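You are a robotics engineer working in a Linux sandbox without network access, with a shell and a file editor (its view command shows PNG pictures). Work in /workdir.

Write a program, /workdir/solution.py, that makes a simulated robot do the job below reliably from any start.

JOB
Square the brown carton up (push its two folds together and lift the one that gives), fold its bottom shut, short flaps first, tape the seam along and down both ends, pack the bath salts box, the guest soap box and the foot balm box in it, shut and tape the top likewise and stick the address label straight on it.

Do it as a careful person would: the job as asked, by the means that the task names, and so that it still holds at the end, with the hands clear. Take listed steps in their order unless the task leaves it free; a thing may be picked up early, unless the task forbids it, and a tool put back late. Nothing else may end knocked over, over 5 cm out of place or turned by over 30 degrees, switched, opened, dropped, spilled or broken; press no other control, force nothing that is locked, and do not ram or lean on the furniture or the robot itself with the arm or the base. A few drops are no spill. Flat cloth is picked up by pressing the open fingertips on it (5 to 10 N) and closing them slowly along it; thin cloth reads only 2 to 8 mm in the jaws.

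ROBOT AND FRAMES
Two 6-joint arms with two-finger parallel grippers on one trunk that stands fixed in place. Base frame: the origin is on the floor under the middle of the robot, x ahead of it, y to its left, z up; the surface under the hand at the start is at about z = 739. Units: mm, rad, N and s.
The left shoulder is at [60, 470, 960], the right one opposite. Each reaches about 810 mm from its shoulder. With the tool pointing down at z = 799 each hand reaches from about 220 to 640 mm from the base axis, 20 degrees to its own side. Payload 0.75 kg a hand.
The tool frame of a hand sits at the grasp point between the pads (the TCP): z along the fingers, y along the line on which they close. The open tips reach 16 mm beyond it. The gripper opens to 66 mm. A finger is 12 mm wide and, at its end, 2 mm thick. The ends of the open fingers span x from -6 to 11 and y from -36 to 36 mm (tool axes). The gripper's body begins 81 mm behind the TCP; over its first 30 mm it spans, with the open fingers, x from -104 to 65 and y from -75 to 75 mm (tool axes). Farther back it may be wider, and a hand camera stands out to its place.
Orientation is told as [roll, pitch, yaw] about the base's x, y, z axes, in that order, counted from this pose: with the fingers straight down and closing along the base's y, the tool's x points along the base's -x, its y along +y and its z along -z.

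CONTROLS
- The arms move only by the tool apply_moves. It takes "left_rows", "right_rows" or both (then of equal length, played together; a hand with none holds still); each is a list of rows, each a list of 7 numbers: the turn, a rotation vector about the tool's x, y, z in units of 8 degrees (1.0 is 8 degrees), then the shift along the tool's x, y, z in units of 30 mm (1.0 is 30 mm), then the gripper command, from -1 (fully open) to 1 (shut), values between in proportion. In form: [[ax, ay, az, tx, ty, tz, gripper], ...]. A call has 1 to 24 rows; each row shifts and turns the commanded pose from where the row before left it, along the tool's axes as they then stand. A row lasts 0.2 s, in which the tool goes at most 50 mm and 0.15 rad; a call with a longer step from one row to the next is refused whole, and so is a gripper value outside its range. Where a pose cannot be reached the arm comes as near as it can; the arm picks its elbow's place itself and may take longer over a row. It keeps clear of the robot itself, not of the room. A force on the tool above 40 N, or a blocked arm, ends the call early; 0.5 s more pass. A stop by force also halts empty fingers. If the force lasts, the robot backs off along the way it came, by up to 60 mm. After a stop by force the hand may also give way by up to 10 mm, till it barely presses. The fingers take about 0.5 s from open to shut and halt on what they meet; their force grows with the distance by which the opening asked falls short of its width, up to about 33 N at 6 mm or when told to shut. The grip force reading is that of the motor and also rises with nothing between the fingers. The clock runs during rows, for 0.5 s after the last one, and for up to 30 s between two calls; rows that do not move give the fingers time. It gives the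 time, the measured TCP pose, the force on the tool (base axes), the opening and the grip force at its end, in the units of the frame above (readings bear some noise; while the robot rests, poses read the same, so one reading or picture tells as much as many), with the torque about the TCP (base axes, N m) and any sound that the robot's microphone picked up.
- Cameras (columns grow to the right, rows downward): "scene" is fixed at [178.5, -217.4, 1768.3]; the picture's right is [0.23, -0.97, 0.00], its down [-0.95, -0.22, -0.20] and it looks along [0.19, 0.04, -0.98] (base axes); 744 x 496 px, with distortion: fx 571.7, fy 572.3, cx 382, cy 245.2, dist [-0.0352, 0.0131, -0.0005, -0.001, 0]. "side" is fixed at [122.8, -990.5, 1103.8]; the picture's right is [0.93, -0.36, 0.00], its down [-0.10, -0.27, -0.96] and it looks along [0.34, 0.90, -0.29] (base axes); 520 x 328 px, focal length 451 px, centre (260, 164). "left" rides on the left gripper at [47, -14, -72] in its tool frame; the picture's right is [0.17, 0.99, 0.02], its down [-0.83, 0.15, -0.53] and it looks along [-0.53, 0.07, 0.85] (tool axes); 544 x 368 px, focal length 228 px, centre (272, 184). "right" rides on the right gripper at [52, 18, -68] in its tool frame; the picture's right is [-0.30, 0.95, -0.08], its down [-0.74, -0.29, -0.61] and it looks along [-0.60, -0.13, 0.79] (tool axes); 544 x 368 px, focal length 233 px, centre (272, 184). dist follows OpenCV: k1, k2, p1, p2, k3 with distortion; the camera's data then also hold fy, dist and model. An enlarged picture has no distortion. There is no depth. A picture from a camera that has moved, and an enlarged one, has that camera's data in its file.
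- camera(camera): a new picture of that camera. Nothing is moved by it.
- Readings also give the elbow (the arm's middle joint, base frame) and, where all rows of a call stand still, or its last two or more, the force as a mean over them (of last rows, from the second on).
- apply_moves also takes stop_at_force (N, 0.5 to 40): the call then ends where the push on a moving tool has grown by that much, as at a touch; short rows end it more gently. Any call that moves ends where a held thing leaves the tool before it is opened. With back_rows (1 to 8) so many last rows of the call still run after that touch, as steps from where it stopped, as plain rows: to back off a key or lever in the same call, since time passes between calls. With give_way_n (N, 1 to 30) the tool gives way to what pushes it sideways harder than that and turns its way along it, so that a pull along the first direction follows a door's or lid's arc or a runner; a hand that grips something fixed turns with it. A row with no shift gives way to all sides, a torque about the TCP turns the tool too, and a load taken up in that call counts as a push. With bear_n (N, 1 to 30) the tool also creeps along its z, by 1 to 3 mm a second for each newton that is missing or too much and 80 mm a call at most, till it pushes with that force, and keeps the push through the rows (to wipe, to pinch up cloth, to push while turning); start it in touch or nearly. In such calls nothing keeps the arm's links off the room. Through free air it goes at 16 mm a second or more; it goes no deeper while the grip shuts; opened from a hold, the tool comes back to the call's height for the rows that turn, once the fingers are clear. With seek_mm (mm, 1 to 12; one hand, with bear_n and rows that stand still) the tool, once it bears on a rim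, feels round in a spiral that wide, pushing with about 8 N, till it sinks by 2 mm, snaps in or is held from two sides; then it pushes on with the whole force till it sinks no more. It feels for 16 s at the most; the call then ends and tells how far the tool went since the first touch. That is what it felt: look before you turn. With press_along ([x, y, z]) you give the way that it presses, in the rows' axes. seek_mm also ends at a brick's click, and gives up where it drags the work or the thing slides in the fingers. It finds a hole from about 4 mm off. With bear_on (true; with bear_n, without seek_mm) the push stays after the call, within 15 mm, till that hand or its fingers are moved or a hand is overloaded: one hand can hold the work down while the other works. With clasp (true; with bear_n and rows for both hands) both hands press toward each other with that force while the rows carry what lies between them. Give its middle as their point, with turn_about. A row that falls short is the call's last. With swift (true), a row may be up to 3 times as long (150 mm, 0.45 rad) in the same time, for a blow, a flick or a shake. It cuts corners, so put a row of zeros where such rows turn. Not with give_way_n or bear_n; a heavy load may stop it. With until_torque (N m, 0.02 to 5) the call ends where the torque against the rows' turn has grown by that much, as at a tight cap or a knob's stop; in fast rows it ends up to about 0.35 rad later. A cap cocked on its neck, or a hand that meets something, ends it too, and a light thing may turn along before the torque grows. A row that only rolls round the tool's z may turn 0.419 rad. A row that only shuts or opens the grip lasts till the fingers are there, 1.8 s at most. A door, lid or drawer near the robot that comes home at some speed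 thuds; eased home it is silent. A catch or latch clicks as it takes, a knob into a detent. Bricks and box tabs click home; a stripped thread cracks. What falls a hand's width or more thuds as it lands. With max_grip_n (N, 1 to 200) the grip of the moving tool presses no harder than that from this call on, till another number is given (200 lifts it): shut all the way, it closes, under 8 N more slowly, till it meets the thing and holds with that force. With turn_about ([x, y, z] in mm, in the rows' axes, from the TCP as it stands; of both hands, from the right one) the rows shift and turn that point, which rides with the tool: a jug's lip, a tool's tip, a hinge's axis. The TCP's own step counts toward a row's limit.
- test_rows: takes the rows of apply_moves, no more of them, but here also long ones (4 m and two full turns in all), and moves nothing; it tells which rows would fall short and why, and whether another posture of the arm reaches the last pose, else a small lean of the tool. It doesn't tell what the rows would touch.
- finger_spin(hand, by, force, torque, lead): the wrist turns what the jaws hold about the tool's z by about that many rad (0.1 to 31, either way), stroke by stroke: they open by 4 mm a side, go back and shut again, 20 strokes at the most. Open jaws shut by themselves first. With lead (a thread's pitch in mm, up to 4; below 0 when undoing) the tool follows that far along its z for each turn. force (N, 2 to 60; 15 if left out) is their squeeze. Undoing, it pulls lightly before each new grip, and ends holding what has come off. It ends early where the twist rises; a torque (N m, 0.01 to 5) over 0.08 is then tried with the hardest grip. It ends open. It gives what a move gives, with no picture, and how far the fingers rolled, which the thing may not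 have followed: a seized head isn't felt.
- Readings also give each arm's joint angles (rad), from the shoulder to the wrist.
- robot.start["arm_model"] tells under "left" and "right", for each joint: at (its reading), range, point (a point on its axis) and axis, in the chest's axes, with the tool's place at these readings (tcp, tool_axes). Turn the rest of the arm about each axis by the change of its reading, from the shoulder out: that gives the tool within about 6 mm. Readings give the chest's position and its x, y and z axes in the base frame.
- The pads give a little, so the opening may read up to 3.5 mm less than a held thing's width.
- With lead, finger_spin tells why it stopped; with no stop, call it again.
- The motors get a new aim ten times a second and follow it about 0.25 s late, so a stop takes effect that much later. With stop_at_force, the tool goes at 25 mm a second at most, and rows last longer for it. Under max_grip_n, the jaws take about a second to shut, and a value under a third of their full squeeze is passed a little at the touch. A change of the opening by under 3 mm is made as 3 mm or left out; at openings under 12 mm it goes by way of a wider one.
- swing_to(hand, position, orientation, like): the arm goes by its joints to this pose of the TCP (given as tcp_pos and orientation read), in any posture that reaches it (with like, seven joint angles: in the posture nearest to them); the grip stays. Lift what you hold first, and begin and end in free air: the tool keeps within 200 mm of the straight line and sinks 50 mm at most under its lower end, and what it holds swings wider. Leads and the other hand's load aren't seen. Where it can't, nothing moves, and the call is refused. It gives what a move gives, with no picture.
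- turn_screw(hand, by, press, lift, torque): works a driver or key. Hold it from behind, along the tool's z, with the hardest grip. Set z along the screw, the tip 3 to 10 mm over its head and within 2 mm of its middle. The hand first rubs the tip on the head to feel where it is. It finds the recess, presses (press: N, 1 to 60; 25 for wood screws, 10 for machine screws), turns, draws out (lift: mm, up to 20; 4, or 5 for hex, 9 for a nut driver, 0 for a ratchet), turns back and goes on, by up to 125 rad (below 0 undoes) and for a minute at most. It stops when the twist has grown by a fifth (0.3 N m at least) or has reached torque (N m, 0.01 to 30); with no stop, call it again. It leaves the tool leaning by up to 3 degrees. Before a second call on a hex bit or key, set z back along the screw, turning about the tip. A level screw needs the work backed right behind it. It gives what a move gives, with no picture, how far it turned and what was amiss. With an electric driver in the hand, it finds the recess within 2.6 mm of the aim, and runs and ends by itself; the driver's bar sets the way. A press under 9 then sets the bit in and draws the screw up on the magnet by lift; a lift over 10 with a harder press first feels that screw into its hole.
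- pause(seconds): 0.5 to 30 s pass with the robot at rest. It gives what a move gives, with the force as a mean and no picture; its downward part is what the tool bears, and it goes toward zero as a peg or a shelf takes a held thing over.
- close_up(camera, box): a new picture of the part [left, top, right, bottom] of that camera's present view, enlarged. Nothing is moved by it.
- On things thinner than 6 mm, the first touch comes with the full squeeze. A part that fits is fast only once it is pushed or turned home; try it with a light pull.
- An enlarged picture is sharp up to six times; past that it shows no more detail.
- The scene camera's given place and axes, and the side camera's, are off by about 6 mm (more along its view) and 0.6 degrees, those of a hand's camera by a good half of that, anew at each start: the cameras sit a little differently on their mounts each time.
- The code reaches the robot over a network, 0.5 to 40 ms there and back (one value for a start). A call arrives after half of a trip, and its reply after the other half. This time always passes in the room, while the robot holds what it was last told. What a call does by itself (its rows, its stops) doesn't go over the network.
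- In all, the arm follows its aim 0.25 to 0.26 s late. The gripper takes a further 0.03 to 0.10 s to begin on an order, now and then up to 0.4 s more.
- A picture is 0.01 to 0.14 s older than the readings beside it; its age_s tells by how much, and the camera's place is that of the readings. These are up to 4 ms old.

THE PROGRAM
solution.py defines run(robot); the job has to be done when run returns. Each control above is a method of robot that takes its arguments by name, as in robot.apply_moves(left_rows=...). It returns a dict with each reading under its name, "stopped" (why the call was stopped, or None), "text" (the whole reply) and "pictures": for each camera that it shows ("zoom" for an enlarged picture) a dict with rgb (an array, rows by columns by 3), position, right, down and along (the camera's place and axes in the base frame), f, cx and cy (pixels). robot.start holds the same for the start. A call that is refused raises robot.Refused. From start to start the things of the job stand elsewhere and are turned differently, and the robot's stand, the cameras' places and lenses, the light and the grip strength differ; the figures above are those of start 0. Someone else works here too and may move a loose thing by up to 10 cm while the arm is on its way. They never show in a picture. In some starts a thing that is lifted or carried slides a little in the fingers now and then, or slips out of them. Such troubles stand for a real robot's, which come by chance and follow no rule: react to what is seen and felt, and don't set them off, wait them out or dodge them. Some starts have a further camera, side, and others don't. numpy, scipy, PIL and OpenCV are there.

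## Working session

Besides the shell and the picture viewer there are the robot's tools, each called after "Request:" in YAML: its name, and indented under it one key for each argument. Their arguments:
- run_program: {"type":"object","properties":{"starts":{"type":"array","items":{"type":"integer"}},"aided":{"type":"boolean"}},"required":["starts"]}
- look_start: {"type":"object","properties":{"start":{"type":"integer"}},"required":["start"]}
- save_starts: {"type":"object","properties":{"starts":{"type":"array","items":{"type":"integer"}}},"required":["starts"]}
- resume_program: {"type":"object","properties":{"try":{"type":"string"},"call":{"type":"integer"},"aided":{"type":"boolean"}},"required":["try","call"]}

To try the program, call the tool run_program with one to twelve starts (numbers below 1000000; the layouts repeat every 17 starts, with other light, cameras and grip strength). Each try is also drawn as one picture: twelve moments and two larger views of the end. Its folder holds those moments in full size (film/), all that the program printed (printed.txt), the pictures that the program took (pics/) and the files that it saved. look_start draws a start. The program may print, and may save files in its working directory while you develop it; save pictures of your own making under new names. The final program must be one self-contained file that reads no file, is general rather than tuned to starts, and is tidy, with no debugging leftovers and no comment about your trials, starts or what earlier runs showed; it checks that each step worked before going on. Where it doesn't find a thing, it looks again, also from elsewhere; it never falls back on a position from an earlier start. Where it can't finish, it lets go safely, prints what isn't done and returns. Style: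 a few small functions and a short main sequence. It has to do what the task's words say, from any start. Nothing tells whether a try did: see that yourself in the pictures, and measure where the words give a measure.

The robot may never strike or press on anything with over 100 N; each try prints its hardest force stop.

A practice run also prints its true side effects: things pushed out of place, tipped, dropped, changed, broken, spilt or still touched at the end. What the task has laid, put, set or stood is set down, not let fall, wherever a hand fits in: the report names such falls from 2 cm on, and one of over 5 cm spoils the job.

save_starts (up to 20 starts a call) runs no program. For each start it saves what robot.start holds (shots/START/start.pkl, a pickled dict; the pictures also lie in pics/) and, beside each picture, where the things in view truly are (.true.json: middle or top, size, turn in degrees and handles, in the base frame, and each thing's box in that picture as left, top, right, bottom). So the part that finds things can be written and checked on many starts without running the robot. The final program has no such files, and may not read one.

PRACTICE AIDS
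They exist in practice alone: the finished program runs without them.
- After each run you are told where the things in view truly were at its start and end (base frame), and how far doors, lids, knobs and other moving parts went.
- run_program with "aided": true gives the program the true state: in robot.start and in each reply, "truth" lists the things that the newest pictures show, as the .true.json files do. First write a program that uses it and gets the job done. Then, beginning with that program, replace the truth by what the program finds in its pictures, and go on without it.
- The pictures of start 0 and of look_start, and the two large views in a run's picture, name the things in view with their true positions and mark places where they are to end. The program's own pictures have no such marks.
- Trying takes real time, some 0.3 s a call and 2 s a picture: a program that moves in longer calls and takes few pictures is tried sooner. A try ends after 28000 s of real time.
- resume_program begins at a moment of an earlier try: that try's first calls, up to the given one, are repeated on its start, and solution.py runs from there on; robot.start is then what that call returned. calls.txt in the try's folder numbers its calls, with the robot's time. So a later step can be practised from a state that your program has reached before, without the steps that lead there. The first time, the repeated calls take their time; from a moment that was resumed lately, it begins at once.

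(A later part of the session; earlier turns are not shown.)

Request:
run_program:
  starts: [94,95,96,97,98,99,100,101,102,103,104,105]

```text
start 94: the program ran to its end; ended at 1414 s after 711 calls; force stops 0; side effects: none; picture: runs/131_start94/film.png
truly, at the start (base frame, mm): brown carton middle [496.0, -114.0, 742.0], turned -115.0 degrees; bath salts box middle [481.0, 155.0, 759.0], turned 175.0 degrees; brown carton inside top [455.0, -96.0, 819.0], turned -115.0 degrees; guest soap box middle [498.0, 246.0, 754.0], turned 164.0 degrees; foot balm box middle [373.0, 59.0, 757.0], turned 59.0 degrees; address label middle [652.0, 77.0, 815.0], turned -110.0 degrees; brown carton back bottom flap middle [352.0, -214.0, 751.0], turned to 0.0 degrees (shut 90.0, open 0.0); brown carton front bottom flap middle [415.0, -77.0, 742.0], turned to 0.0 degrees (shut 90.0, open 0.0); brown carton left bottom flap middle [433.0, -47.0, 748.0], turned to 0.0 degrees (shut 90.0, open 0.0); brown carton back wall middle [433.0, -251.0, 751.0], turned to 178.0 degrees (shut 90.0, open 0.0); brown carton left wall middle [510.0, -82.0, 748.0], turned to 2.0 degrees (shut 90.0, open 0.0); brown carton right wall middle [418.0, -283.0, 744.0], turned to 2.0 degrees (shut 90.0, open 0.0); label feeder middle [677.0, 68.0, 778.0], turned -110.0 degrees; brown carton back top flap middle [514.0, -287.0, 751.0], turned to 0.0 degrees (shut 90.0, open 0.0)
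truly, at the end (base frame, mm): brown carton middle [475.0, -107.0, 792.0], turned -53.0 degrees; bath salts box middle [423.0, -155.0, 796.0], turned -141.0 degrees; brown carton inside top [413.0, -153.0, 748.0], turned -53.0 degrees; guest soap box middle [420.0, -121.0, 760.0], turned 38.0 degrees; foot balm box middle [452.0, -163.0, 763.0], turned 40.0 degrees; address label middle [432.0, -142.0, 845.0], turned -143.0 degrees; red tape gun middle [402.0, -446.0, 769.0], turned -49.0 degrees
truly, parts that move: brown carton back bottom flap turns from 90 (shut) to 0 (open) degrees: 0 at the start, -3 to 90.3 on the way, 90 at the end; brown carton front bottom flap turns from 90 (shut) to 0 (open) degrees: 0 at the start, -1.2 to 90.3 on the way, 90 at the end; brown carton left bottom flap turns from 90 (shut) to 0 (open) degrees: 0 at the start, -0.7 to 146.5 on the way, 89.7 at the end; brown carton back wall turns from 90 (shut) to 0 (open) degrees: 178 at the start, 45 to 178 on the way, 91.9 at the end; brown carton left wall turns from 90 (shut) to 0 (open) degrees: 2 at the start, 2 to 135 on the way, 88.1 at the end; brown carton right wall turns from 90 (shut) to 0 (open) degrees: 2 at the start, 2 to 135 on the way, 88.1 at the end; brown carton back top flap turns from 90 (shut) to 0 (open) degrees: 0 at the start, -0.3 to 90.3 on the way, 90.2 at the end; brown carton left top flap turns from 90 (shut) to 0 (open) degrees: 0 at the start, -0.4 to 150.2 on the way, 90.1 at the end

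start 95: the program ran to its end; ended at 1292 s after 628 calls; force stops 0; side effects: none; picture: runs/131_start95/film.png
truly, at the start (base frame, mm): brown carton middle [427.0, -240.0, 732.0], turned -96.0 degrees; bath salts box middle [400.0, -50.0, 750.0], turned -159.0 degrees; brown carton inside top [382.0, -235.0, 809.0], turned -96.0 degrees; guest soap box middle [377.0, 179.0, 745.0], turned -82.0 degrees; foot balm box middle [347.0, 63.0, 748.0], turned 11.0 degrees; address label middle [553.0, -10.0, 806.0], turned -91.0 degrees; brown carton back bottom flap middle [322.0, -379.0, 741.0], turned to 0.0 degrees (shut 90.0, open 0.0); brown carton back wall middle [410.0, -389.0, 741.0], turned to 178.0 degrees (shut 90.0, open 0.0); brown carton front bottom flap middle [338.0, -230.0, 732.0], turned to 0.0 degrees (shut 90.0, open 0.0); brown carton left bottom flap middle [346.0, -196.0, 739.0], turned to 0.0 degrees (shut 90.0, open 0.0); brown carton left wall middle [430.0, -205.0, 739.0], turned to 2.0 degrees (shut 90.0, open 0.0); brown carton back top flap middle [498.0, -399.0, 741.0], turned to 0.0 degrees (shut 90.0, open 0.0); brown carton front top flap middle [515.0, -250.0, 732.0], turned to 0.0 degrees (shut 90.0, open 0.0); brown carton left top flap middle [515.0, -215.0, 739.0], turned to 0.0 degrees (shut 90.0, open 0.0); label feeder middle [579.0, -11.0, 768.0], turned -91.0 degrees; red tape gun middle [428.0, -641.0, 759.0], turned -37.0 degrees
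truly, at the end (base frame, mm): brown carton middle [475.0, -101.0, 783.0], turned -54.0 degrees; bath salts box middle [422.0, -148.0, 788.0], turned -141.0 degrees; brown carton inside top [413.0, -147.0, 738.0], turned -54.0 degrees; guest soap box middle [421.0, -115.0, 751.0], turned -141.0 degrees; foot balm box middle [453.0, -155.0, 754.0], turned -141.0 degrees; address label middle [435.0, -132.0, 835.0], turned -142.0 degrees; red tape gun middle [429.0, -644.0, 759.0], turned -39.0 degrees
truly, parts that move: brown carton back bottom flap turns from 90 (shut) to 0 (open) degrees: 0 at the start, -3.4 to 90.3 on the way, 90 at the end; brown carton back wall turns from 90 (shut) to 0 (open) degrees: 178 at the start, 45 to 178 on the way, 92.6 at the end; brown carton front bottom flap turns from 90 (shut) to 0 (open) degrees: 0 at the start, -1.2 to 90.3 on the way, 90 at the end; brown carton left bottom flap turns from 90 (shut) to 0 (open) degrees: 0 at the start, -5.9 to 152.1 on the way, 89.7 at the end; brown carton left wall turns from 90 (shut) to 0 (open) degrees: 2 at the start, 2 to 135 on the way, 87.4 at the end; brown carton back top flap turns from 90 (shut) to 0 (open) degrees: 0 at the start, 0 to 90.3 on the way, 90.2 at the end; brown carton front top flap turns from 90 (shut) to 0 (open) degrees: 0 at the start, -1.4 to 90.4 on the way, 90.3 at the end; brown carton left top flap turns from 90 (shut) to 0 (open) degrees: 0 at the start, -0.1 to 152.8 on the way, 91.6 at the end

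start 96: the program ran to its end; ended at 1423 s after 686 calls; force stops 0; side effects: none; picture: runs/131_start96/film.png
truly, at the start (base frame, mm): brown carton middle [336.0, -249.0, 732.0], turned -101.0 degrees; bath salts box middle [402.0, -29.0, 750.0], turned 160.0 degrees; brown carton inside top [293.0, -241.0, 809.0], turned -101.0 degrees; guest soap box middle [421.0, 235.0, 745.0], turned -19.0 degrees; foot balm box middle [350.0, 124.0, 748.0], turned -23.0 degrees; address label middle [570.0, -74.0, 806.0], turned -67.0 degrees; brown carton front top flap middle [424.0, -267.0, 732.0], turned to 0.0 degrees (shut 90.0, open 0.0); brown carton left top flap middle [427.0, -232.0, 739.0], turned to 0.0 degrees (shut 90.0, open 0.0); brown carton back top flap middle [394.0, -414.0, 741.0], turned to 0.0 degrees (shut 90.0, open 0.0); brown carton left wall middle [343.0, -215.0, 739.0], turned to 2.0 degrees (shut 90.0, open 0.0); brown carton back wall middle [307.0, -396.0, 741.0], turned to 178.0 degrees (shut 90.0, open 0.0); brown carton front bottom flap middle [249.0, -232.0, 732.0], turned to 0.0 degrees (shut 90.0, open 0.0); brown carton left bottom flap middle [260.0, -198.0, 739.0], turned to 0.0 degrees (shut 90.0, open 0.0); brown carton back bottom flap middle [220.0, -379.0, 741.0], turned to 0.0 degrees (shut 90.0, open 0.0); label feeder middle [594.0, -64.0, 768.0], turned -67.0 degrees; carton leaflet middle [730.0, -442.0, 863.0], turned -107.0 degrees
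truly, at the end (base frame, mm): brown carton middle [406.0, -164.0, 783.0], turned -57.0 degrees; bath salts box middle [352.0, -204.0, 789.0], turned 36.0 degrees; brown carton inside top [342.0, -206.0, 738.0], turned -57.0 degrees; guest soap box middle [353.0, -172.0, 751.0], turned -146.0 degrees; foot balm box middle [381.0, -219.0, 755.0], turned -144.0 degrees; address label middle [363.0, -196.0, 835.0], turned -146.0 degrees; red tape gun middle [346.0, -632.0, 759.0], turned 3.0 degrees
truly, parts that move: brown carton front top flap turns from 90 (shut) to 0 (open) degrees: 0 at the start, -0.1 to 90.3 on the way, 90.3 at the end; brown carton left top flap turns from 90 (shut) to 0 (open) degrees: 0 at the start, 0 to 148.5 on the way, 90 at the end; brown carton back top flap turns from 90 (shut) to 0 (open) degrees: 0 at the start, -0.3 to 90.3 on the way, 90.2 at the end; brown carton left wall turns from 90 (shut) to 0 (open) degrees: 2 at the start, 2 to 135 on the way, 87.6 at the end; brown carton back wall turns from 90 (shut) to 0 (open) degrees: 178 at the start, 45 to 178 on the way, 92.4 at the end; brown carton front bottom flap turns from 90 (shut) to 0 (open) degrees: 0 at the start, -0.3 to 90.3 on the way, 90 at the end; brown carton left bottom flap turns from 90 (shut) to 0 (open) degrees: 0 at the start, 0 to 149.1 on the way, 89.7 at the end; brown carton back bottom flap turns from 90 (shut) to 0 (open) degrees: 0 at the start, -3.9 to 90.3 on the way, 90 at the end

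start 97: the program ran to its end; ended at 1563 s after 753 calls; force stops 0; side effects: none; picture: runs/131_start97/film.png
truly, at the start (base frame, mm): brown carton middle [442.0, -58.0, 732.0], turned -80.0 degrees; bath salts box middle [410.0, 303.0, 750.0], turned -78.0 degrees; brown carton inside top [398.0, -66.0, 809.0], turned -80.0 degrees; guest soap box middle [420.0, 168.0, 745.0], turned 175.0 degrees; foot balm box middle [647.0, 329.0, 748.0], turned 118.0 degrees; address label middle [581.0, 201.0, 806.0], turned -95.0 degrees; label feeder middle [607.0, 198.0, 768.0], turned -95.0 degrees; brown carton left bottom flap middle [352.0, -39.0, 739.0], turned to 0.0 degrees (shut 90.0, open 0.0); brown carton front bottom flap middle [355.0, -74.0, 732.0], turned to 0.0 degrees (shut 90.0, open 0.0); brown carton back bottom flap middle [381.0, -222.0, 741.0], turned to 0.0 degrees (shut 90.0, open 0.0); brown carton left wall middle [436.0, -24.0, 739.0], turned to 2.0 degrees (shut 90.0, open 0.0); brown carton back wall middle [469.0, -206.0, 741.0], turned to 178.0 degrees (shut 90.0, open 0.0); brown carton right bottom flap middle [391.0, -256.0, 735.0], turned to -0.0 degrees (shut 90.0, open 0.0); brown carton right wall middle [475.0, -241.0, 735.0], turned to 2.0 degrees (shut 90.0, open 0.0); brown carton left top flap middle [520.0, -9.0, 739.0], turned to 0.0 degrees (shut 90.0, open 0.0); brown carton front top flap middle [530.0, -43.0, 732.0], turned to 0.0 degrees (shut 90.0, open 0.0)
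truly, at the end (base frame, mm): brown carton middle [475.0, -94.0, 783.0], turned -52.0 degrees; bath salts box middle [422.0, -140.0, 787.0], turned -141.0 degrees; brown carton inside top [414.0, -140.0, 738.0], turned -52.0 degrees; guest soap box middle [420.0, -104.0, 751.0], turned 39.0 degrees; address label middle [432.0, -123.0, 836.0], turned -143.0 degrees
truly, parts that move: brown carton left bottom flap turns from 90 (shut) to 0 (open) degrees: 0 at the start, -0.3 to 150 on the way, 89.7 at the end; brown carton front bottom flap turns from 90 (shut) to 0 (open) degrees: 0 at the start, -0.1 to 90.4 on the way, 90 at the end; brown carton back bottom flap turns from 90 (shut) to 0 (open) degrees: 0 at the start, -4 to 90.4 on the way, 90 at the end; brown carton left wall turns from 90 (shut) to 0 (open) degrees: 2 at the start, 2 to 135 on the way, 88.6 at the end; brown carton back wall turns from 90 (shut) to 0 (open) degrees: 178 at the start, 45 to 178 on the way, 91.4 at the end; brown carton right bottom flap turns from 90 (shut) to 0 (open) degrees: -0 at the start, -0 to 151.4 on the way, 89.7 at the end; brown carton right wall turns from 90 (shut) to 0 (open) degrees: 2 at the start, 2 to 135 on the way, 88.6 at the end; brown carton left top flap turns from 90 (shut) to 0 (open) degrees: 0 at the start, -0.1 to 149.5 on the way, 90 at the end

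start 98: the program ran to its end; ended at 1461 s after 715 calls; force stops 0; side effects: none; picture: runs/131_start98/film.png
truly, at the start (base frame, mm): brown carton middle [388.0, -121.0, 735.0], turned -95.0 degrees; bath salts box middle [596.0, 294.0, 753.0], turned -7.0 degrees; brown carton inside top [344.0, -117.0, 812.0], turned -95.0 degrees; guest soap box middle [368.0, 133.0, 748.0], turned 150.0 degrees; foot balm box middle [485.0, 114.0, 751.0], turned 17.0 degrees; address label middle [632.0, 103.0, 808.0], turned -123.0 degrees; brown carton left bottom flap middle [307.0, -78.0, 742.0], turned to 0.0 degrees (shut 90.0, open 0.0); brown carton front bottom flap middle [300.0, -113.0, 735.0], turned to 0.0 degrees (shut 90.0, open 0.0); brown carton left wall middle [391.0, -86.0, 742.0], turned to 2.0 degrees (shut 90.0, open 0.0); brown carton back bottom flap middle [285.0, -262.0, 744.0], turned to 0.0 degrees (shut 90.0, open 0.0); brown carton back wall middle [374.0, -270.0, 744.0], turned to 178.0 degrees (shut 90.0, open 0.0); brown carton left top flap middle [476.0, -94.0, 742.0], turned to 0.0 degrees (shut 90.0, open 0.0); brown carton front top flap middle [476.0, -130.0, 735.0], turned to 0.0 degrees (shut 90.0, open 0.0); brown carton right bottom flap middle [286.0, -297.0, 738.0], turned to -0.0 degrees (shut 90.0, open 0.0); brown carton right wall middle [371.0, -306.0, 738.0], turned to 2.0 degrees (shut 90.0, open 0.0); brown carton back top flap middle [462.0, -279.0, 744.0], turned to 0.0 degrees (shut 90.0, open 0.0)
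truly, at the end (base frame, mm): brown carton middle [471.0, -105.0, 786.0], turned -53.0 degrees; bath salts box middle [418.0, -146.0, 792.0], turned -142.0 degrees; brown carton inside top [410.0, -151.0, 741.0], turned -53.0 degrees; foot balm box middle [445.0, -157.0, 757.0], turned 38.0 degrees; address label middle [428.0, -136.0, 838.0], turned -144.0 degrees; red tape gun middle [510.0, -490.0, 762.0], turned -38.0 degrees
truly, parts that move: brown carton left bottom flap turns from 90 (shut) to 0 (open) degrees: 0 at the start, -0.4 to 149.5 on the way, 89.7 at the end; brown carton front bottom flap turns from 90 (shut) to 0 (open) degrees: 0 at the start, -0.1 to 90.3 on the way, 90 at the end; brown carton left wall turns from 90 (shut) to 0 (open) degrees: 2 at the start, 2 to 135 on the way, 88.8 at the end; brown carton back bottom flap turns from 90 (shut) to 0 (open) degrees: 0 at the start, -4.7 to 90.3 on the way, 90 at the end; brown carton back wall turns from 90 (shut) to 0 (open) degrees: 178 at the start, 45 to 178 on the way, 91.2 at the end; brown carton left top flap turns from 90 (shut) to 0 (open) degrees: 0 at the start, -1 to 150.8 on the way, 90 at the end; brown carton front top flap turns from 90 (shut) to 0 (open) degrees: 0 at the start, -0.3 to 90.3 on the way, 90.3 at the end; brown carton right bottom flap turns from 90 (shut) to 0 (open) degrees: -0 at the start, -0.1 to 149.4 on the way, 89.7 at the end

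start 99: the program ran to its end; ended at 1417 s after 684 calls; force stops 0; side effects: none; picture: runs/131_start99/film.png
truly, at the start (base frame, mm): brown carton middle [497.0, -252.0, 733.0], turned -115.0 degrees; bath salts box middle [341.0, 128.0, 750.0], turned 56.0 degrees; brown carton inside top [457.0, -233.0, 810.0], turned -115.0 degrees; guest soap box middle [366.0, 12.0, 745.0], turned -128.0 degrees; foot balm box middle [322.0, -102.0, 748.0], turned 116.0 degrees; address label middle [527.0, 10.0, 806.0], turned -55.0 degrees; brown carton back bottom flap middle [354.0, -350.0, 742.0], turned to 0.0 degrees (shut 90.0, open 0.0); brown carton back wall middle [434.0, -387.0, 742.0], turned to 178.0 degrees (shut 90.0, open 0.0); brown carton right bottom flap middle [342.0, -383.0, 736.0], turned to -0.0 degrees (shut 90.0, open 0.0); brown carton front bottom flap middle [417.0, -214.0, 733.0], turned to 0.0 degrees (shut 90.0, open 0.0); brown carton left bottom flap middle [435.0, -184.0, 739.0], turned to 0.0 degrees (shut 90.0, open 0.0); brown carton left wall middle [512.0, -220.0, 739.0], turned to 2.0 degrees (shut 90.0, open 0.0); brown carton back top flap middle [515.0, -425.0, 742.0], turned to 0.0 degrees (shut 90.0, open 0.0); brown carton front top flap middle [578.0, -289.0, 733.0], turned to 0.0 degrees (shut 90.0, open 0.0); brown carton left top flap middle [589.0, -256.0, 739.0], turned to 0.0 degrees (shut 90.0, open 0.0); label feeder middle [548.0, 25.0, 769.0], turned -55.0 degrees
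truly, at the end (base frame, mm): brown carton middle [424.0, -133.0, 784.0], turned -50.0 degrees; bath salts box middle [371.0, -181.0, 787.0], turned 42.0 degrees; brown carton inside top [365.0, -183.0, 739.0], turned -50.0 degrees; guest soap box middle [365.0, -150.0, 752.0], turned 42.0 degrees; foot balm box middle [403.0, -186.0, 754.0], turned 42.0 degrees; address label middle [386.0, -167.0, 836.0], turned -141.0 degrees; red tape gun middle [524.0, -661.0, 760.0], turned -14.0 degrees
truly, parts that move: brown carton back bottom flap turns from 90 (shut) to 0 (open) degrees: 0 at the start, -3.3 to 90.3 on the way, 90 at the end; brown carton back wall turns from 90 (shut) to 0 (open) degrees: 178 at the start, 45 to 178 on the way, 92.5 at the end; brown carton right bottom flap turns from 90 (shut) to 0 (open) degrees: -0 at the start, -0 to 148.7 on the way, 89.7 at the end; brown carton front bottom flap turns from 90 (shut) to 0 (open) degrees: 0 at the start, -0.2 to 90.3 on the way, 90 at the end; brown carton left bottom flap turns from 90 (shut) to 0 (open) degrees: 0 at the start, -0.2 to 148.8 on the way, 89.7 at the end; brown carton left wall turns from 90 (shut) to 0 (open) degrees: 2 at the start, 2 to 135 on the way, 87.5 at the end; brown carton back top flap turns from 90 (shut) to 0 (open) degrees: 0 at the start, -0.1 to 90.3 on the way, 90.2 at the end; brown carton front top flap turns from 90 (shut) to 0 (open) degrees: 0 at the start, -0.3 to 90.3 on the way, 90.3 at the end

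start 100: the program ran to its end; ended at 1344 s after 658 calls; force stops 0; side effects: none; picture: runs/131_start100/film.png
truly, at the start (base frame, mm): brown carton middle [371.0, -198.0, 732.0], turned -101.0 degrees; bath salts box middle [398.0, 194.0, 751.0], turned 121.0 degrees; brown carton inside top [327.0, -190.0, 809.0], turned -101.0 degrees; guest soap box middle [505.0, 144.0, 746.0], turned -143.0 degrees; foot balm box middle [484.0, -17.0, 749.0], turned -38.0 degrees; address label middle [618.0, 88.0, 806.0], turned -108.0 degrees; brown carton back top flap middle [429.0, -362.0, 741.0], turned to 0.0 degrees (shut 90.0, open 0.0); brown carton back wall middle [342.0, -345.0, 741.0], turned to 178.0 degrees (shut 90.0, open 0.0); brown carton front top flap middle [458.0, -215.0, 732.0], turned to 0.0 degrees (shut 90.0, open 0.0); brown carton left top flap middle [461.0, -180.0, 739.0], turned to 0.0 degrees (shut 90.0, open 0.0); brown carton left wall middle [377.0, -164.0, 739.0], turned to 2.0 degrees (shut 90.0, open 0.0); brown carton back bottom flap middle [255.0, -329.0, 741.0], turned to 0.0 degrees (shut 90.0, open 0.0); brown carton front bottom flap middle [283.0, -181.0, 732.0], turned to 0.0 degrees (shut 90.0, open 0.0); brown carton left bottom flap middle [294.0, -148.0, 739.0], turned to 0.0 degrees (shut 90.0, open 0.0); carton leaflet middle [750.0, -274.0, 863.0], turned -111.0 degrees; red tape gun middle [387.0, -594.0, 759.0], turned 32.0 degrees
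truly, at the end (base frame, mm): brown carton middle [452.0, -112.0, 783.0], turned -57.0 degrees; bath salts box middle [397.0, -153.0, 790.0], turned 35.0 degrees; brown carton inside top [388.0, -154.0, 738.0], turned -57.0 degrees; guest soap box middle [399.0, -119.0, 752.0], turned -146.0 degrees; foot balm box middle [425.0, -165.0, 755.0], turned -144.0 degrees; address label middle [408.0, -140.0, 836.0], turned -146.0 degrees; red tape gun middle [387.0, -594.0, 759.0], turned 32.0 degrees
truly, parts that move: brown carton back top flap turns from 90 (shut) to 0 (open) degrees: 0 at the start, 0 to 90.4 on the way, 90.3 at the end; brown carton back wall turns from 90 (shut) to 0 (open) degrees: 178 at the start, 45 to 178 on the way, 92.1 at the end; brown carton front top flap turns from 90 (shut) to 0 (open) degrees: 0 at the start, -0.1 to 90.4 on the way, 90.4 at the end; brown carton left top flap turns from 90 (shut) to 0 (open) degrees: 0 at the start, -1 to 153.7 on the way, 91.7 at the end; brown carton left wall turns from 90 (shut) to 0 (open) degrees: 2 at the start, 2 to 135 on the way, 87.9 at the end; brown carton back bottom flap turns from 90 (shut) to 0 (open) degrees: 0 at the start, -3.3 to 90.3 on the way, 90 at the end; brown carton front bottom flap turns from 90 (shut) to 0 (open) degrees: 0 at the start, -0.1 to 90.3 on the way, 90 at the end; brown carton left bottom flap turns from 90 (shut) to 0 (open) degrees: 0 at the start, 0 to 149.1 on the way, 89.7 at the end

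start 101: the program ran to its end; ended at 1293 s after 643 calls; force stops 0; side effects: none; picture: runs/131_start101/film.png
truly, at the start (base frame, mm): brown carton middle [389.0, -88.0, 742.0], turned -74.0 degrees; bath salts box middle [418.0, 127.0, 759.0], turned 110.0 degrees; brown carton inside top [346.0, -100.0, 818.0], turned -74.0 degrees; guest soap box middle [495.0, 306.0, 754.0], turned 29.0 degrees; foot balm box middle [359.0, 322.0, 757.0], turned 111.0 degrees; address label middle [586.0, 53.0, 815.0], turned -78.0 degrees; brown carton left wall middle [380.0, -54.0, 748.0], turned to 2.0 degrees (shut 90.0, open 0.0); brown carton left bottom flap middle [298.0, -77.0, 748.0], turned to 0.0 degrees (shut 90.0, open 0.0); brown carton front bottom flap middle [304.0, -112.0, 742.0], turned to 0.0 degrees (shut 90.0, open 0.0); brown carton left top flap middle [462.0, -31.0, 748.0], turned to 0.0 degrees (shut 90.0, open 0.0); brown carton front top flap middle [475.0, -64.0, 742.0], turned to 0.0 degrees (shut 90.0, open 0.0); brown carton back wall middle [429.0, -232.0, 751.0], turned to 178.0 degrees (shut 90.0, open 0.0); brown carton back bottom flap middle [344.0, -256.0, 751.0], turned to 0.0 degrees (shut 90.0, open 0.0); brown carton back top flap middle [515.0, -208.0, 751.0], turned to 0.0 degrees (shut 90.0, open 0.0); brown carton right wall middle [439.0, -266.0, 744.0], turned to 2.0 degrees (shut 90.0, open 0.0); brown carton right bottom flap middle [357.0, -289.0, 744.0], turned to -0.0 degrees (shut 90.0, open 0.0)
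truly, at the end (base frame, mm): brown carton middle [475.0, -96.0, 792.0], turned -51.0 degrees; bath salts box middle [423.0, -146.0, 796.0], turned 41.0 degrees; brown carton inside top [415.0, -144.0, 748.0], turned -51.0 degrees; guest soap box middle [420.0, -112.0, 760.0], turned 41.0 degrees; foot balm box middle [453.0, -156.0, 763.0], turned 41.0 degrees; address label middle [440.0, -131.0, 845.0], turned -141.0 degrees; red tape gun middle [473.0, -529.0, 769.0], turned -37.0 degrees
truly, parts that move: brown carton left wall turns from 90 (shut) to 0 (open) degrees: 2 at the start, 2 to 135 on the way, 87.7 at the end; brown carton left bottom flap turns from 90 (shut) to 0 (open) degrees: 0 at the start, 0 to 152.1 on the way, 89.7 at the end; brown carton front bottom flap turns from 90 (shut) to 0 (open) degrees: 0 at the start, -0.2 to 90.4 on the way, 90 at the end; brown carton left top flap turns from 90 (shut) to 0 (open) degrees: 0 at the start, -0.1 to 150.3 on the way, 90.3 at the end; brown carton front top flap turns from 90 (shut) to 0 (open) degrees: 0 at the start, -1.2 to 90.4 on the way, 90.3 at the end; brown carton back wall turns from 90 (shut) to 0 (open) degrees: 178 at the start, 45 to 178 on the way, 92.3 at the end; brown carton back bottom flap turns from 90 (shut) to 0 (open) degrees: 0 at the start, -4.8 to 90.4 on the way, 90 at the end; brown carton back top flap turns from 90 (shut) to 0 (open) degrees: 0 at the start, -0.4 to 90.3 on the way, 90.3 at the end

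start 102: the program ran to its end; ended at 1430 s after 685 calls; force stops 0; side effects: none; picture: runs/131_start102/film.png
truly, at the start (base frame, mm): brown carton middle [380.0, -240.0, 741.0], turned -55.0 degrees; bath salts box middle [356.0, 133.0, 757.0], turned 112.0 degrees; brown carton inside top [344.0, -265.0, 817.0], turned -55.0 degrees; guest soap box middle [286.0, -2.0, 753.0], turned -20.0 degrees; foot balm box middle [250.0, 121.0, 755.0], turned -87.0 degrees; address label middle [499.0, 56.0, 814.0], turned -52.0 degrees; brown carton back wall middle [466.0, -363.0, 750.0], turned to 178.0 degrees (shut 90.0, open 0.0); brown carton back bottom flap middle [393.0, -413.0, 750.0], turned to 0.0 degrees (shut 90.0, open 0.0); brown carton right bottom flap middle [416.0, -440.0, 743.0], turned to -0.0 degrees (shut 90.0, open 0.0); brown carton back top flap middle [539.0, -312.0, 750.0], turned to 0.0 degrees (shut 90.0, open 0.0); red tape gun middle [458.0, -566.0, 768.0], turned 3.0 degrees; label feeder middle [519.0, 72.0, 776.0], turned -52.0 degrees; brown carton front bottom flap middle [307.0, -290.0, 741.0], turned to 0.0 degrees (shut 90.0, open 0.0); brown carton left wall middle [360.0, -211.0, 747.0], turned to 2.0 degrees (shut 90.0, open 0.0); brown carton left bottom flap middle [290.0, -259.0, 747.0], turned to 0.0 degrees (shut 90.0, open 0.0); brown carton front top flap middle [453.0, -189.0, 741.0], turned to 0.0 degrees (shut 90.0, open 0.0)
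truly, at the end (base frame, mm): brown carton middle [468.0, -108.0, 791.0], turned -49.0 degrees; bath salts box middle [418.0, -158.0, 793.0], turned -138.0 degrees; brown carton inside top [410.0, -159.0, 747.0], turned -49.0 degrees; guest soap box middle [415.0, -125.0, 758.0], turned -138.0 degrees; foot balm box middle [448.0, -162.0, 761.0], turned 43.0 degrees; address label middle [424.0, -144.0, 844.0], turned -138.0 degrees; red tape gun middle [454.0, -567.0, 768.0], turned 3.0 degrees
truly, parts that move: brown carton back wall turns from 90 (shut) to 0 (open) degrees: 178 at the start, 45 to 178 on the way, 91.2 at the end; brown carton back bottom flap turns from 90 (shut) to 0 (open) degrees: 0 at the start, -3 to 90.3 on the way, 90 at the end; brown carton right bottom flap turns from 90 (shut) to 0 (open) degrees: -0 at the start, -0.5 to 150.6 on the way, 89.7 at the end; brown carton back top flap turns from 90 (shut) to 0 (open) degrees: 0 at the start, -0.7 to 90.3 on the way, 90.2 at the end; brown carton front bottom flap turns from 90 (shut) to 0 (open) degrees: 0 at the start, -0.2 to 90.3 on the way, 90 at the end; brown carton left wall turns from 90 (shut) to 0 (open) degrees: 2 at the start, 2 to 135 on the way, 88.8 at the end; brown carton left bottom flap turns from 90 (shut) to 0 (open) degrees: 0 at the start, -1.2 to 150.3 on the way, 89.7 at the end; brown carton front top flap turns from 90 (shut) to 0 (open) degrees: 0 at the start, 0 to 90.4 on the way, 90.3 at the end

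start 103: the program ran to its end; ended at 1337 s after 656 calls; force stops 0; side effects: none; picture: runs/131_start103/film.png
truly, at the start (base frame, mm): brown carton middle [407.0, -114.0, 734.0], turned -80.0 degrees; bath salts box middle [464.0, 259.0, 751.0], turned -79.0 degrees; brown carton inside top [363.0, -122.0, 811.0], turned -80.0 degrees; guest soap box middle [323.0, 57.0, 746.0], turned 39.0 degrees; foot balm box middle [342.0, 286.0, 749.0], turned -147.0 degrees; address label middle [554.0, 130.0, 807.0], turned -88.0 degrees; brown carton left bottom flap middle [318.0, -94.0, 740.0], turned to 0.0 degrees (shut 90.0, open 0.0); brown carton front bottom flap middle [320.0, -129.0, 734.0], turned to 0.0 degrees (shut 90.0, open 0.0); brown carton left wall middle [401.0, -80.0, 740.0], turned to 2.0 degrees (shut 90.0, open 0.0); brown carton back bottom flap middle [345.0, -277.0, 743.0], turned to 0.0 degrees (shut 90.0, open 0.0); brown carton back wall middle [433.0, -262.0, 743.0], turned to 178.0 degrees (shut 90.0, open 0.0); brown carton right bottom flap middle [355.0, -311.0, 737.0], turned to -0.0 degrees (shut 90.0, open 0.0); brown carton left top flap middle [485.0, -65.0, 740.0], turned to 0.0 degrees (shut 90.0, open 0.0); brown carton front top flap middle [495.0, -99.0, 734.0], turned to 0.0 degrees (shut 90.0, open 0.0); brown carton right wall middle [439.0, -297.0, 737.0], turned to 2.0 degrees (shut 90.0, open 0.0); brown carton back top flap middle [520.0, -247.0, 743.0], turned to 0.0 degrees (shut 90.0, open 0.0)
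truly, at the end (base frame, mm): brown carton middle [475.0, -113.0, 785.0], turned -51.0 degrees; bath salts box middle [423.0, -157.0, 788.0], turned -140.0 degrees; brown carton inside top [415.0, -161.0, 740.0], turned -51.0 degrees; guest soap box middle [422.0, -128.0, 752.0], turned -140.0 degrees; foot balm box middle [453.0, -163.0, 755.0], turned -140.0 degrees; address label middle [433.0, -148.0, 837.0], turned -141.0 degrees; red tape gun middle [478.0, -506.0, 761.0], turned 19.0 degrees
truly, parts that move: brown carton left bottom flap turns from 90 (shut) to 0 (open) degrees: 0 at the start, 0 to 150.9 on the way, 89.7 at the end; brown carton front bottom flap turns from 90 (shut) to 0 (open) degrees: 0 at the start, -0.2 to 90.3 on the way, 90 at the end; brown carton left wall turns from 90 (shut) to 0 (open) degrees: 2 at the start, 2 to 135 on the way, 88.9 at the end; brown carton back bottom flap turns from 90 (shut) to 0 (open) degrees: 0 at the start, -4.6 to 90.3 on the way, 90 at the end; brown carton back wall turns from 90 (shut) to 0 (open) degrees: 178 at the start, 45 to 178 on the way, 91.1 at the end; brown carton right bottom flap turns from 90 (shut) to 0 (open) degrees: -0 at the start, -0.6 to 150.6 on the way, 89.7 at the end; brown carton left top flap turns from 90 (shut) to 0 (open) degrees: 0 at the start, -0.3 to 151.4 on the way, 90.9 at the end; brown carton front top flap turns from 90 (shut) to 0 (open) degrees: 0 at the start, -0.8 to 90.4 on the way, 90.3 at the end

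start 104: the program ran to its end; ended at 1370 s after 673 calls; force stops 0; side effects: none; picture: runs/131_start104/film.png
truly, at the start (base frame, mm): brown carton middle [388.0, -163.0, 735.0], turned -116.0 degrees; bath salts box middle [393.0, 194.0, 754.0], turned -69.0 degrees; brown carton inside top [348.0, -144.0, 812.0], turned -116.0 degrees; guest soap box middle [313.0, 55.0, 749.0], turned -91.0 degrees; foot balm box middle [472.0, 31.0, 752.0], turned -77.0 degrees; address label middle [580.0, 77.0, 808.0], turned -99.0 degrees; brown carton left bottom flap middle [327.0, -94.0, 741.0], turned to 0.0 degrees (shut 90.0, open 0.0); brown carton front bottom flap middle [308.0, -124.0, 735.0], turned to 0.0 degrees (shut 90.0, open 0.0); brown carton left wall middle [403.0, -131.0, 741.0], turned to 2.0 degrees (shut 90.0, open 0.0); brown carton back bottom flap middle [243.0, -260.0, 744.0], turned to 0.0 degrees (shut 90.0, open 0.0); brown carton back wall middle [324.0, -298.0, 744.0], turned to 178.0 degrees (shut 90.0, open 0.0); brown carton left top flap middle [480.0, -168.0, 741.0], turned to 0.0 degrees (shut 90.0, open 0.0); brown carton front top flap middle [468.0, -201.0, 735.0], turned to 0.0 degrees (shut 90.0, open 0.0); brown carton back top flap middle [404.0, -336.0, 744.0], turned to 0.0 degrees (shut 90.0, open 0.0); label feeder middle [605.0, 73.0, 771.0], turned -99.0 degrees
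truly, at the end (base frame, mm): brown carton middle [452.0, -110.0, 785.0], turned -53.0 degrees; bath salts box middle [400.0, -153.0, 795.0], turned -142.0 degrees; brown carton inside top [391.0, -157.0, 741.0], turned -53.0 degrees; guest soap box middle [399.0, -121.0, 755.0], turned -142.0 degrees; foot balm box middle [432.0, -162.0, 758.0], turned 38.0 degrees; address label middle [413.0, -140.0, 838.0], turned -143.0 degrees; red tape gun middle [368.0, -539.0, 762.0], turned 29.0 degrees
truly, parts that move: brown carton left bottom flap turns from 90 (shut) to 0 (open) degrees: 0 at the start, 0 to 148.5 on the way, 89.7 at the end; brown carton front bottom flap turns from 90 (shut) to 0 (open) degrees: 0 at the start, -0.3 to 90.4 on the way, 90 at the end; brown carton left wall turns from 90 (shut) to 0 (open) degrees: 2 at the start, 2 to 135 on the way, 89.4 at the end; brown carton back bottom flap turns from 90 (shut) to 0 (open) degrees: 0 at the start, -4.1 to 90.4 on the way, 90 at the end; brown carton back wall turns from 90 (shut) to 0 (open) degrees: 178 at the start, 45 to 178 on the way, 90.6 at the end; brown carton left top flap turns from 90 (shut) to 0 (open) degrees: 0 at the start, -0.1 to 151.4 on the way, 91.3 at the end; brown carton front top flap turns from 90 (shut) to 0 (open) degrees: 0 at the start, -0.6 to 90.4 on the way, 90.4 at the end; brown carton back top flap turns from 90 (shut) to 0 (open) degrees: 0 at the start, -0.5 to 90.4 on the way, 90.3 at the end

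start 105: the program ran to its end; ended at 1446 s after 699 calls; force stops 0; side effects: none; picture: runs/131_start105/film.png
truly, at the start (base frame, mm): brown carton middle [444.0, -147.0, 742.0], turned -68.0 degrees; bath salts box middle [385.0, 63.0, 761.0], turned -149.0 degrees; brown carton inside top [402.0, -164.0, 819.0], turned -68.0 degrees; guest soap box middle [384.0, 227.0, 756.0], turned -3.0 degrees; foot balm box middle [259.0, 169.0, 759.0], turned -47.0 degrees; address label middle [525.0, 125.0, 815.0], turned -76.0 degrees; brown carton left bottom flap middle [352.0, -146.0, 749.0], turned to 0.0 degrees (shut 90.0, open 0.0); brown carton front bottom flap middle [361.0, -180.0, 742.0], turned to 0.0 degrees (shut 90.0, open 0.0); brown carton left wall middle [431.0, -115.0, 749.0], turned to 2.0 degrees (shut 90.0, open 0.0); label feeder middle [550.0, 131.0, 778.0], turned -76.0 degrees; brown carton left top flap middle [509.0, -83.0, 749.0], turned to 0.0 degrees (shut 90.0, open 0.0); brown carton back bottom flap middle [417.0, -319.0, 751.0], turned to 0.0 degrees (shut 90.0, open 0.0); brown carton front top flap middle [526.0, -114.0, 742.0], turned to 0.0 degrees (shut 90.0, open 0.0); brown carton back wall middle [499.0, -286.0, 751.0], turned to 178.0 degrees (shut 90.0, open 0.0); brown carton right bottom flap middle [433.0, -351.0, 745.0], turned to -0.0 degrees (shut 90.0, open 0.0); brown carton right wall middle [512.0, -319.0, 745.0], turned to 2.0 degrees (shut 90.0, open 0.0)
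truly, at the end (base frame, mm): brown carton middle [468.0, -104.0, 793.0], turned -51.0 degrees; bath salts box middle [412.0, -145.0, 803.0], turned -140.0 degrees; brown carton inside top [408.0, -152.0, 748.0], turned -51.0 degrees; guest soap box middle [407.0, -114.0, 763.0], turned -141.0 degrees; foot balm box middle [446.0, -153.0, 765.0], turned -141.0 degrees; address label middle [428.0, -139.0, 846.0], turned -141.0 degrees; red tape gun middle [570.0, -532.0, 769.0], turned -19.0 degrees
truly, parts that move: brown carton left bottom flap turns from 90 (shut) to 0 (open) degrees: 0 at the start, -0.4 to 151.7 on the way, 89.7 at the end; brown carton front bottom flap turns from 90 (shut) to 0 (open) degrees: 0 at the start, -0.1 to 90.4 on the way, 90 at the end; brown carton left wall turns from 90 (shut) to 0 (open) degrees: 2 at the start, 2 to 135 on the way, 88.6 at the end; brown carton left top flap turns from 90 (shut) to 0 (open) degrees: 0 at the start, -1.5 to 150.8 on the way, 90 at the end; brown carton back bottom flap turns from 90 (shut) to 0 (open) degrees: 0 at the start, -3.8 to 90.4 on the way, 90 at the end; brown carton front top flap turns from 90 (shut) to 0 (open) degrees: 0 at the start, -0.2 to 90.3 on the way, 90.3 at the end; brown carton back wall turns from 90 (shut) to 0 (open) degrees: 178 at the start, 45 to 178 on the way, 91.4 at the end; brown carton right bottom flap turns from 90 (shut) to 0 (open) degrees: -0 at the start, -0 to 149.8 on the way, 89.7 at the end
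```

```bash
cd /workdir; for s in $(seq 94 105); do echo "== $s: $(cat runs/131_start$s/printed.txt | head -5)"; done; ls runs/131_start94/film runs/131_start94/pics | head -40; cmp solution.py w/final.py && echo same
```

```text
== 94: 
== 95: 
== 96: 
== 97: 
== 98: 
== 99: 
== 100: 
== 101: 
== 102: 
== 103: 
== 104: 
== 105: 
runs/131_start94/film:
00_0s.png
01_42s.png
02_78s.png
03_135s.png
04_219s.png
05_346s.png
06_484s.png
07_668s.png
08_826s.png
09_1023s.png
10_1199s.png
11_1414s.png

runs/131_start94/pics:
000_left.json
000_left.png
000_right.json
000_right.png
000_scene.json
000_scene.png
000_side.json
000_side.png
005_scene.json
005_scene.png
006_zoom.json
006_zoom.png
007_zoom.json
007_zoom.png
009_left.json
009_left.png
012_left.json
012_left.png
014_left.json
014_left.png
017_left.json
017_left.png
021_left.json
021_left.png
024_left.json
same
```

View /workdir/runs/131_start97/film.png

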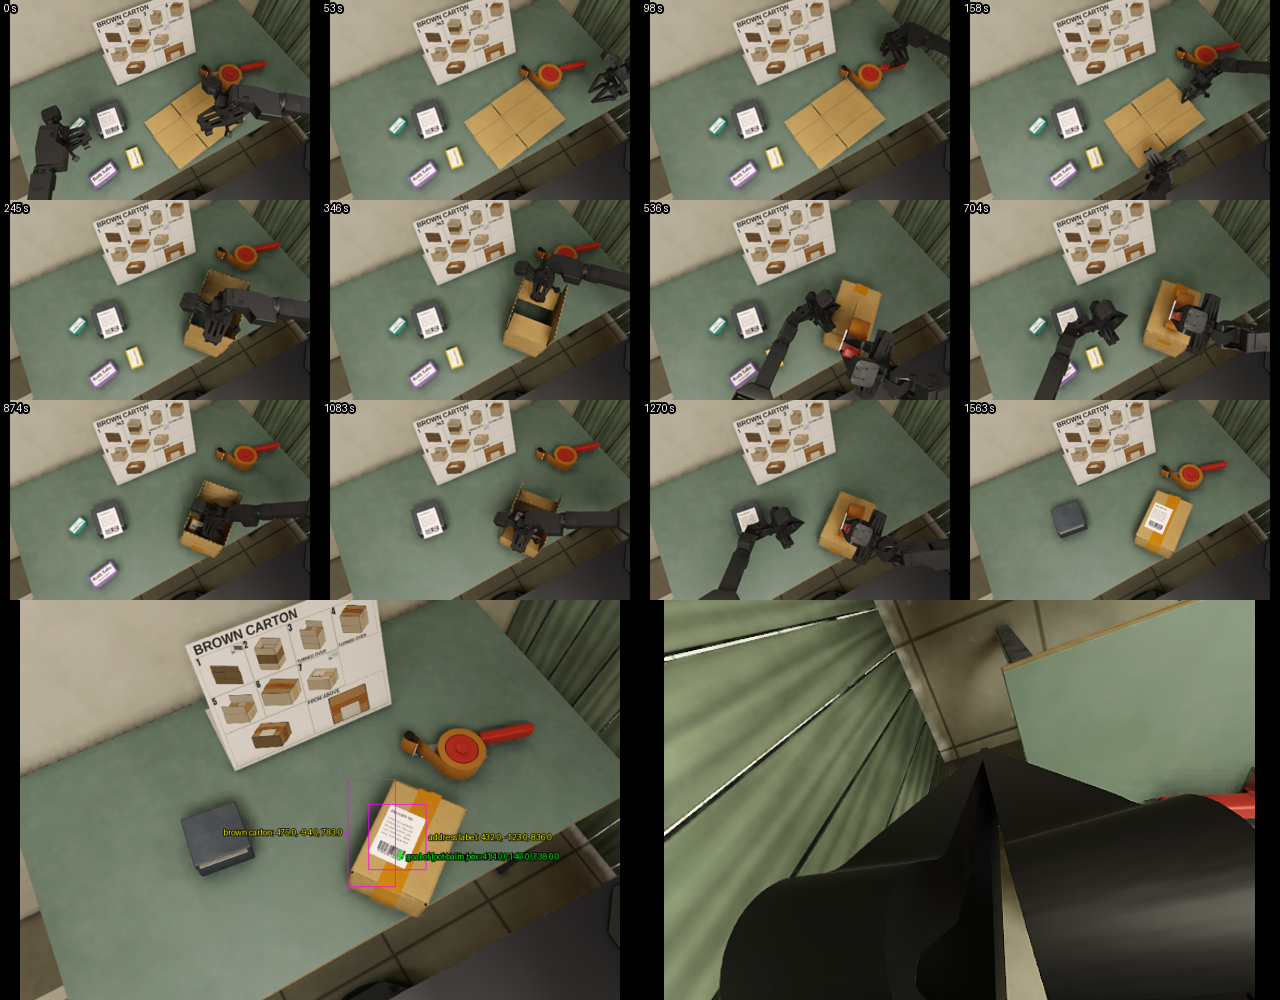

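```bash
cd /workdir && cat > w/tapesheet.py <<'E'
import sys, glob, os, re, cv2, numpy as np
run=sys.argv[1]; starts=[int(a) for a in sys.argv[2:]]
rows=[]
for s in starts:
    d=f'/workdir/runs/{run}_start{s}/pics/'
    fs=sorted(f for f in os.listdir(d) if f.endswith('.png'))
    cams=[f[:-4].split('_')[1] for f in fs]; n=[int(f.split('_')[0]) for f in fs]
    trip=[i for i in range(len(fs)-2) if cams[i:i+3]==['zoom','left','right'] and n[i+2]-n[i+1]==1 and n[i]>100 and n[i+1]-n[i]<=5 and cams[i-1]=='zoom']
    print(s,[n[i] for i in trip])
    # last check of each seam: the one followed by a long gap, and the last one
    gaps=[n[b]-n[a] for a,b in zip(trip,trip[1:])]
    keep=[trip[int(np.argmax(gaps))],trip[-1]]
    ims=[]
    for i in keep:
        for f in fs[i:i+3]:
            im=cv2.imread(d+f); h=170; w=250 if 'zoom' not in f else 200
            im=cv2.resize(im,(w,h),interpolation=cv2.INTER_AREA)
            im=(255*(im/255.)**0.7).astype(np.uint8)
            cv2.putText(im,f'{s}:{f[:-4]}',(3,14),0,0.45,(0,0,255),1); ims.append(im)
    z=[f for f in fs[trip[-1]+3:] if 'zoom' in f]
    im=cv2.imread(sorted(glob.glob(f'/workdir/runs/{run}_start{s}/film/11_*'))[0]); ims.append(cv2.resize(im,(255,170),interpolation=cv2.INTER_AREA))
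    rows.append(np.hstack(ims))
cv2.imwrite(os.environ.get('O','/workdir/w/a.png'),np.vstack(rows))
E
O=w/a.png python3 w/tapesheet.py 131 94 95 96 97 98 99; O=w/b.png python3 w/tapesheet.py 131 100 101 102 103 104 105
```

```text
94 [427, 731]
95 [346, 642]
96 [384, 693]
97 [322, 414, 703, 772]
98 [331, 662, 734]
99 [356, 691]
100 [374, 675]
101 [342, 662]
102 [356, 699]
103 [361, 677]
104 [373, 687]
105 [326, 402, 716]
```

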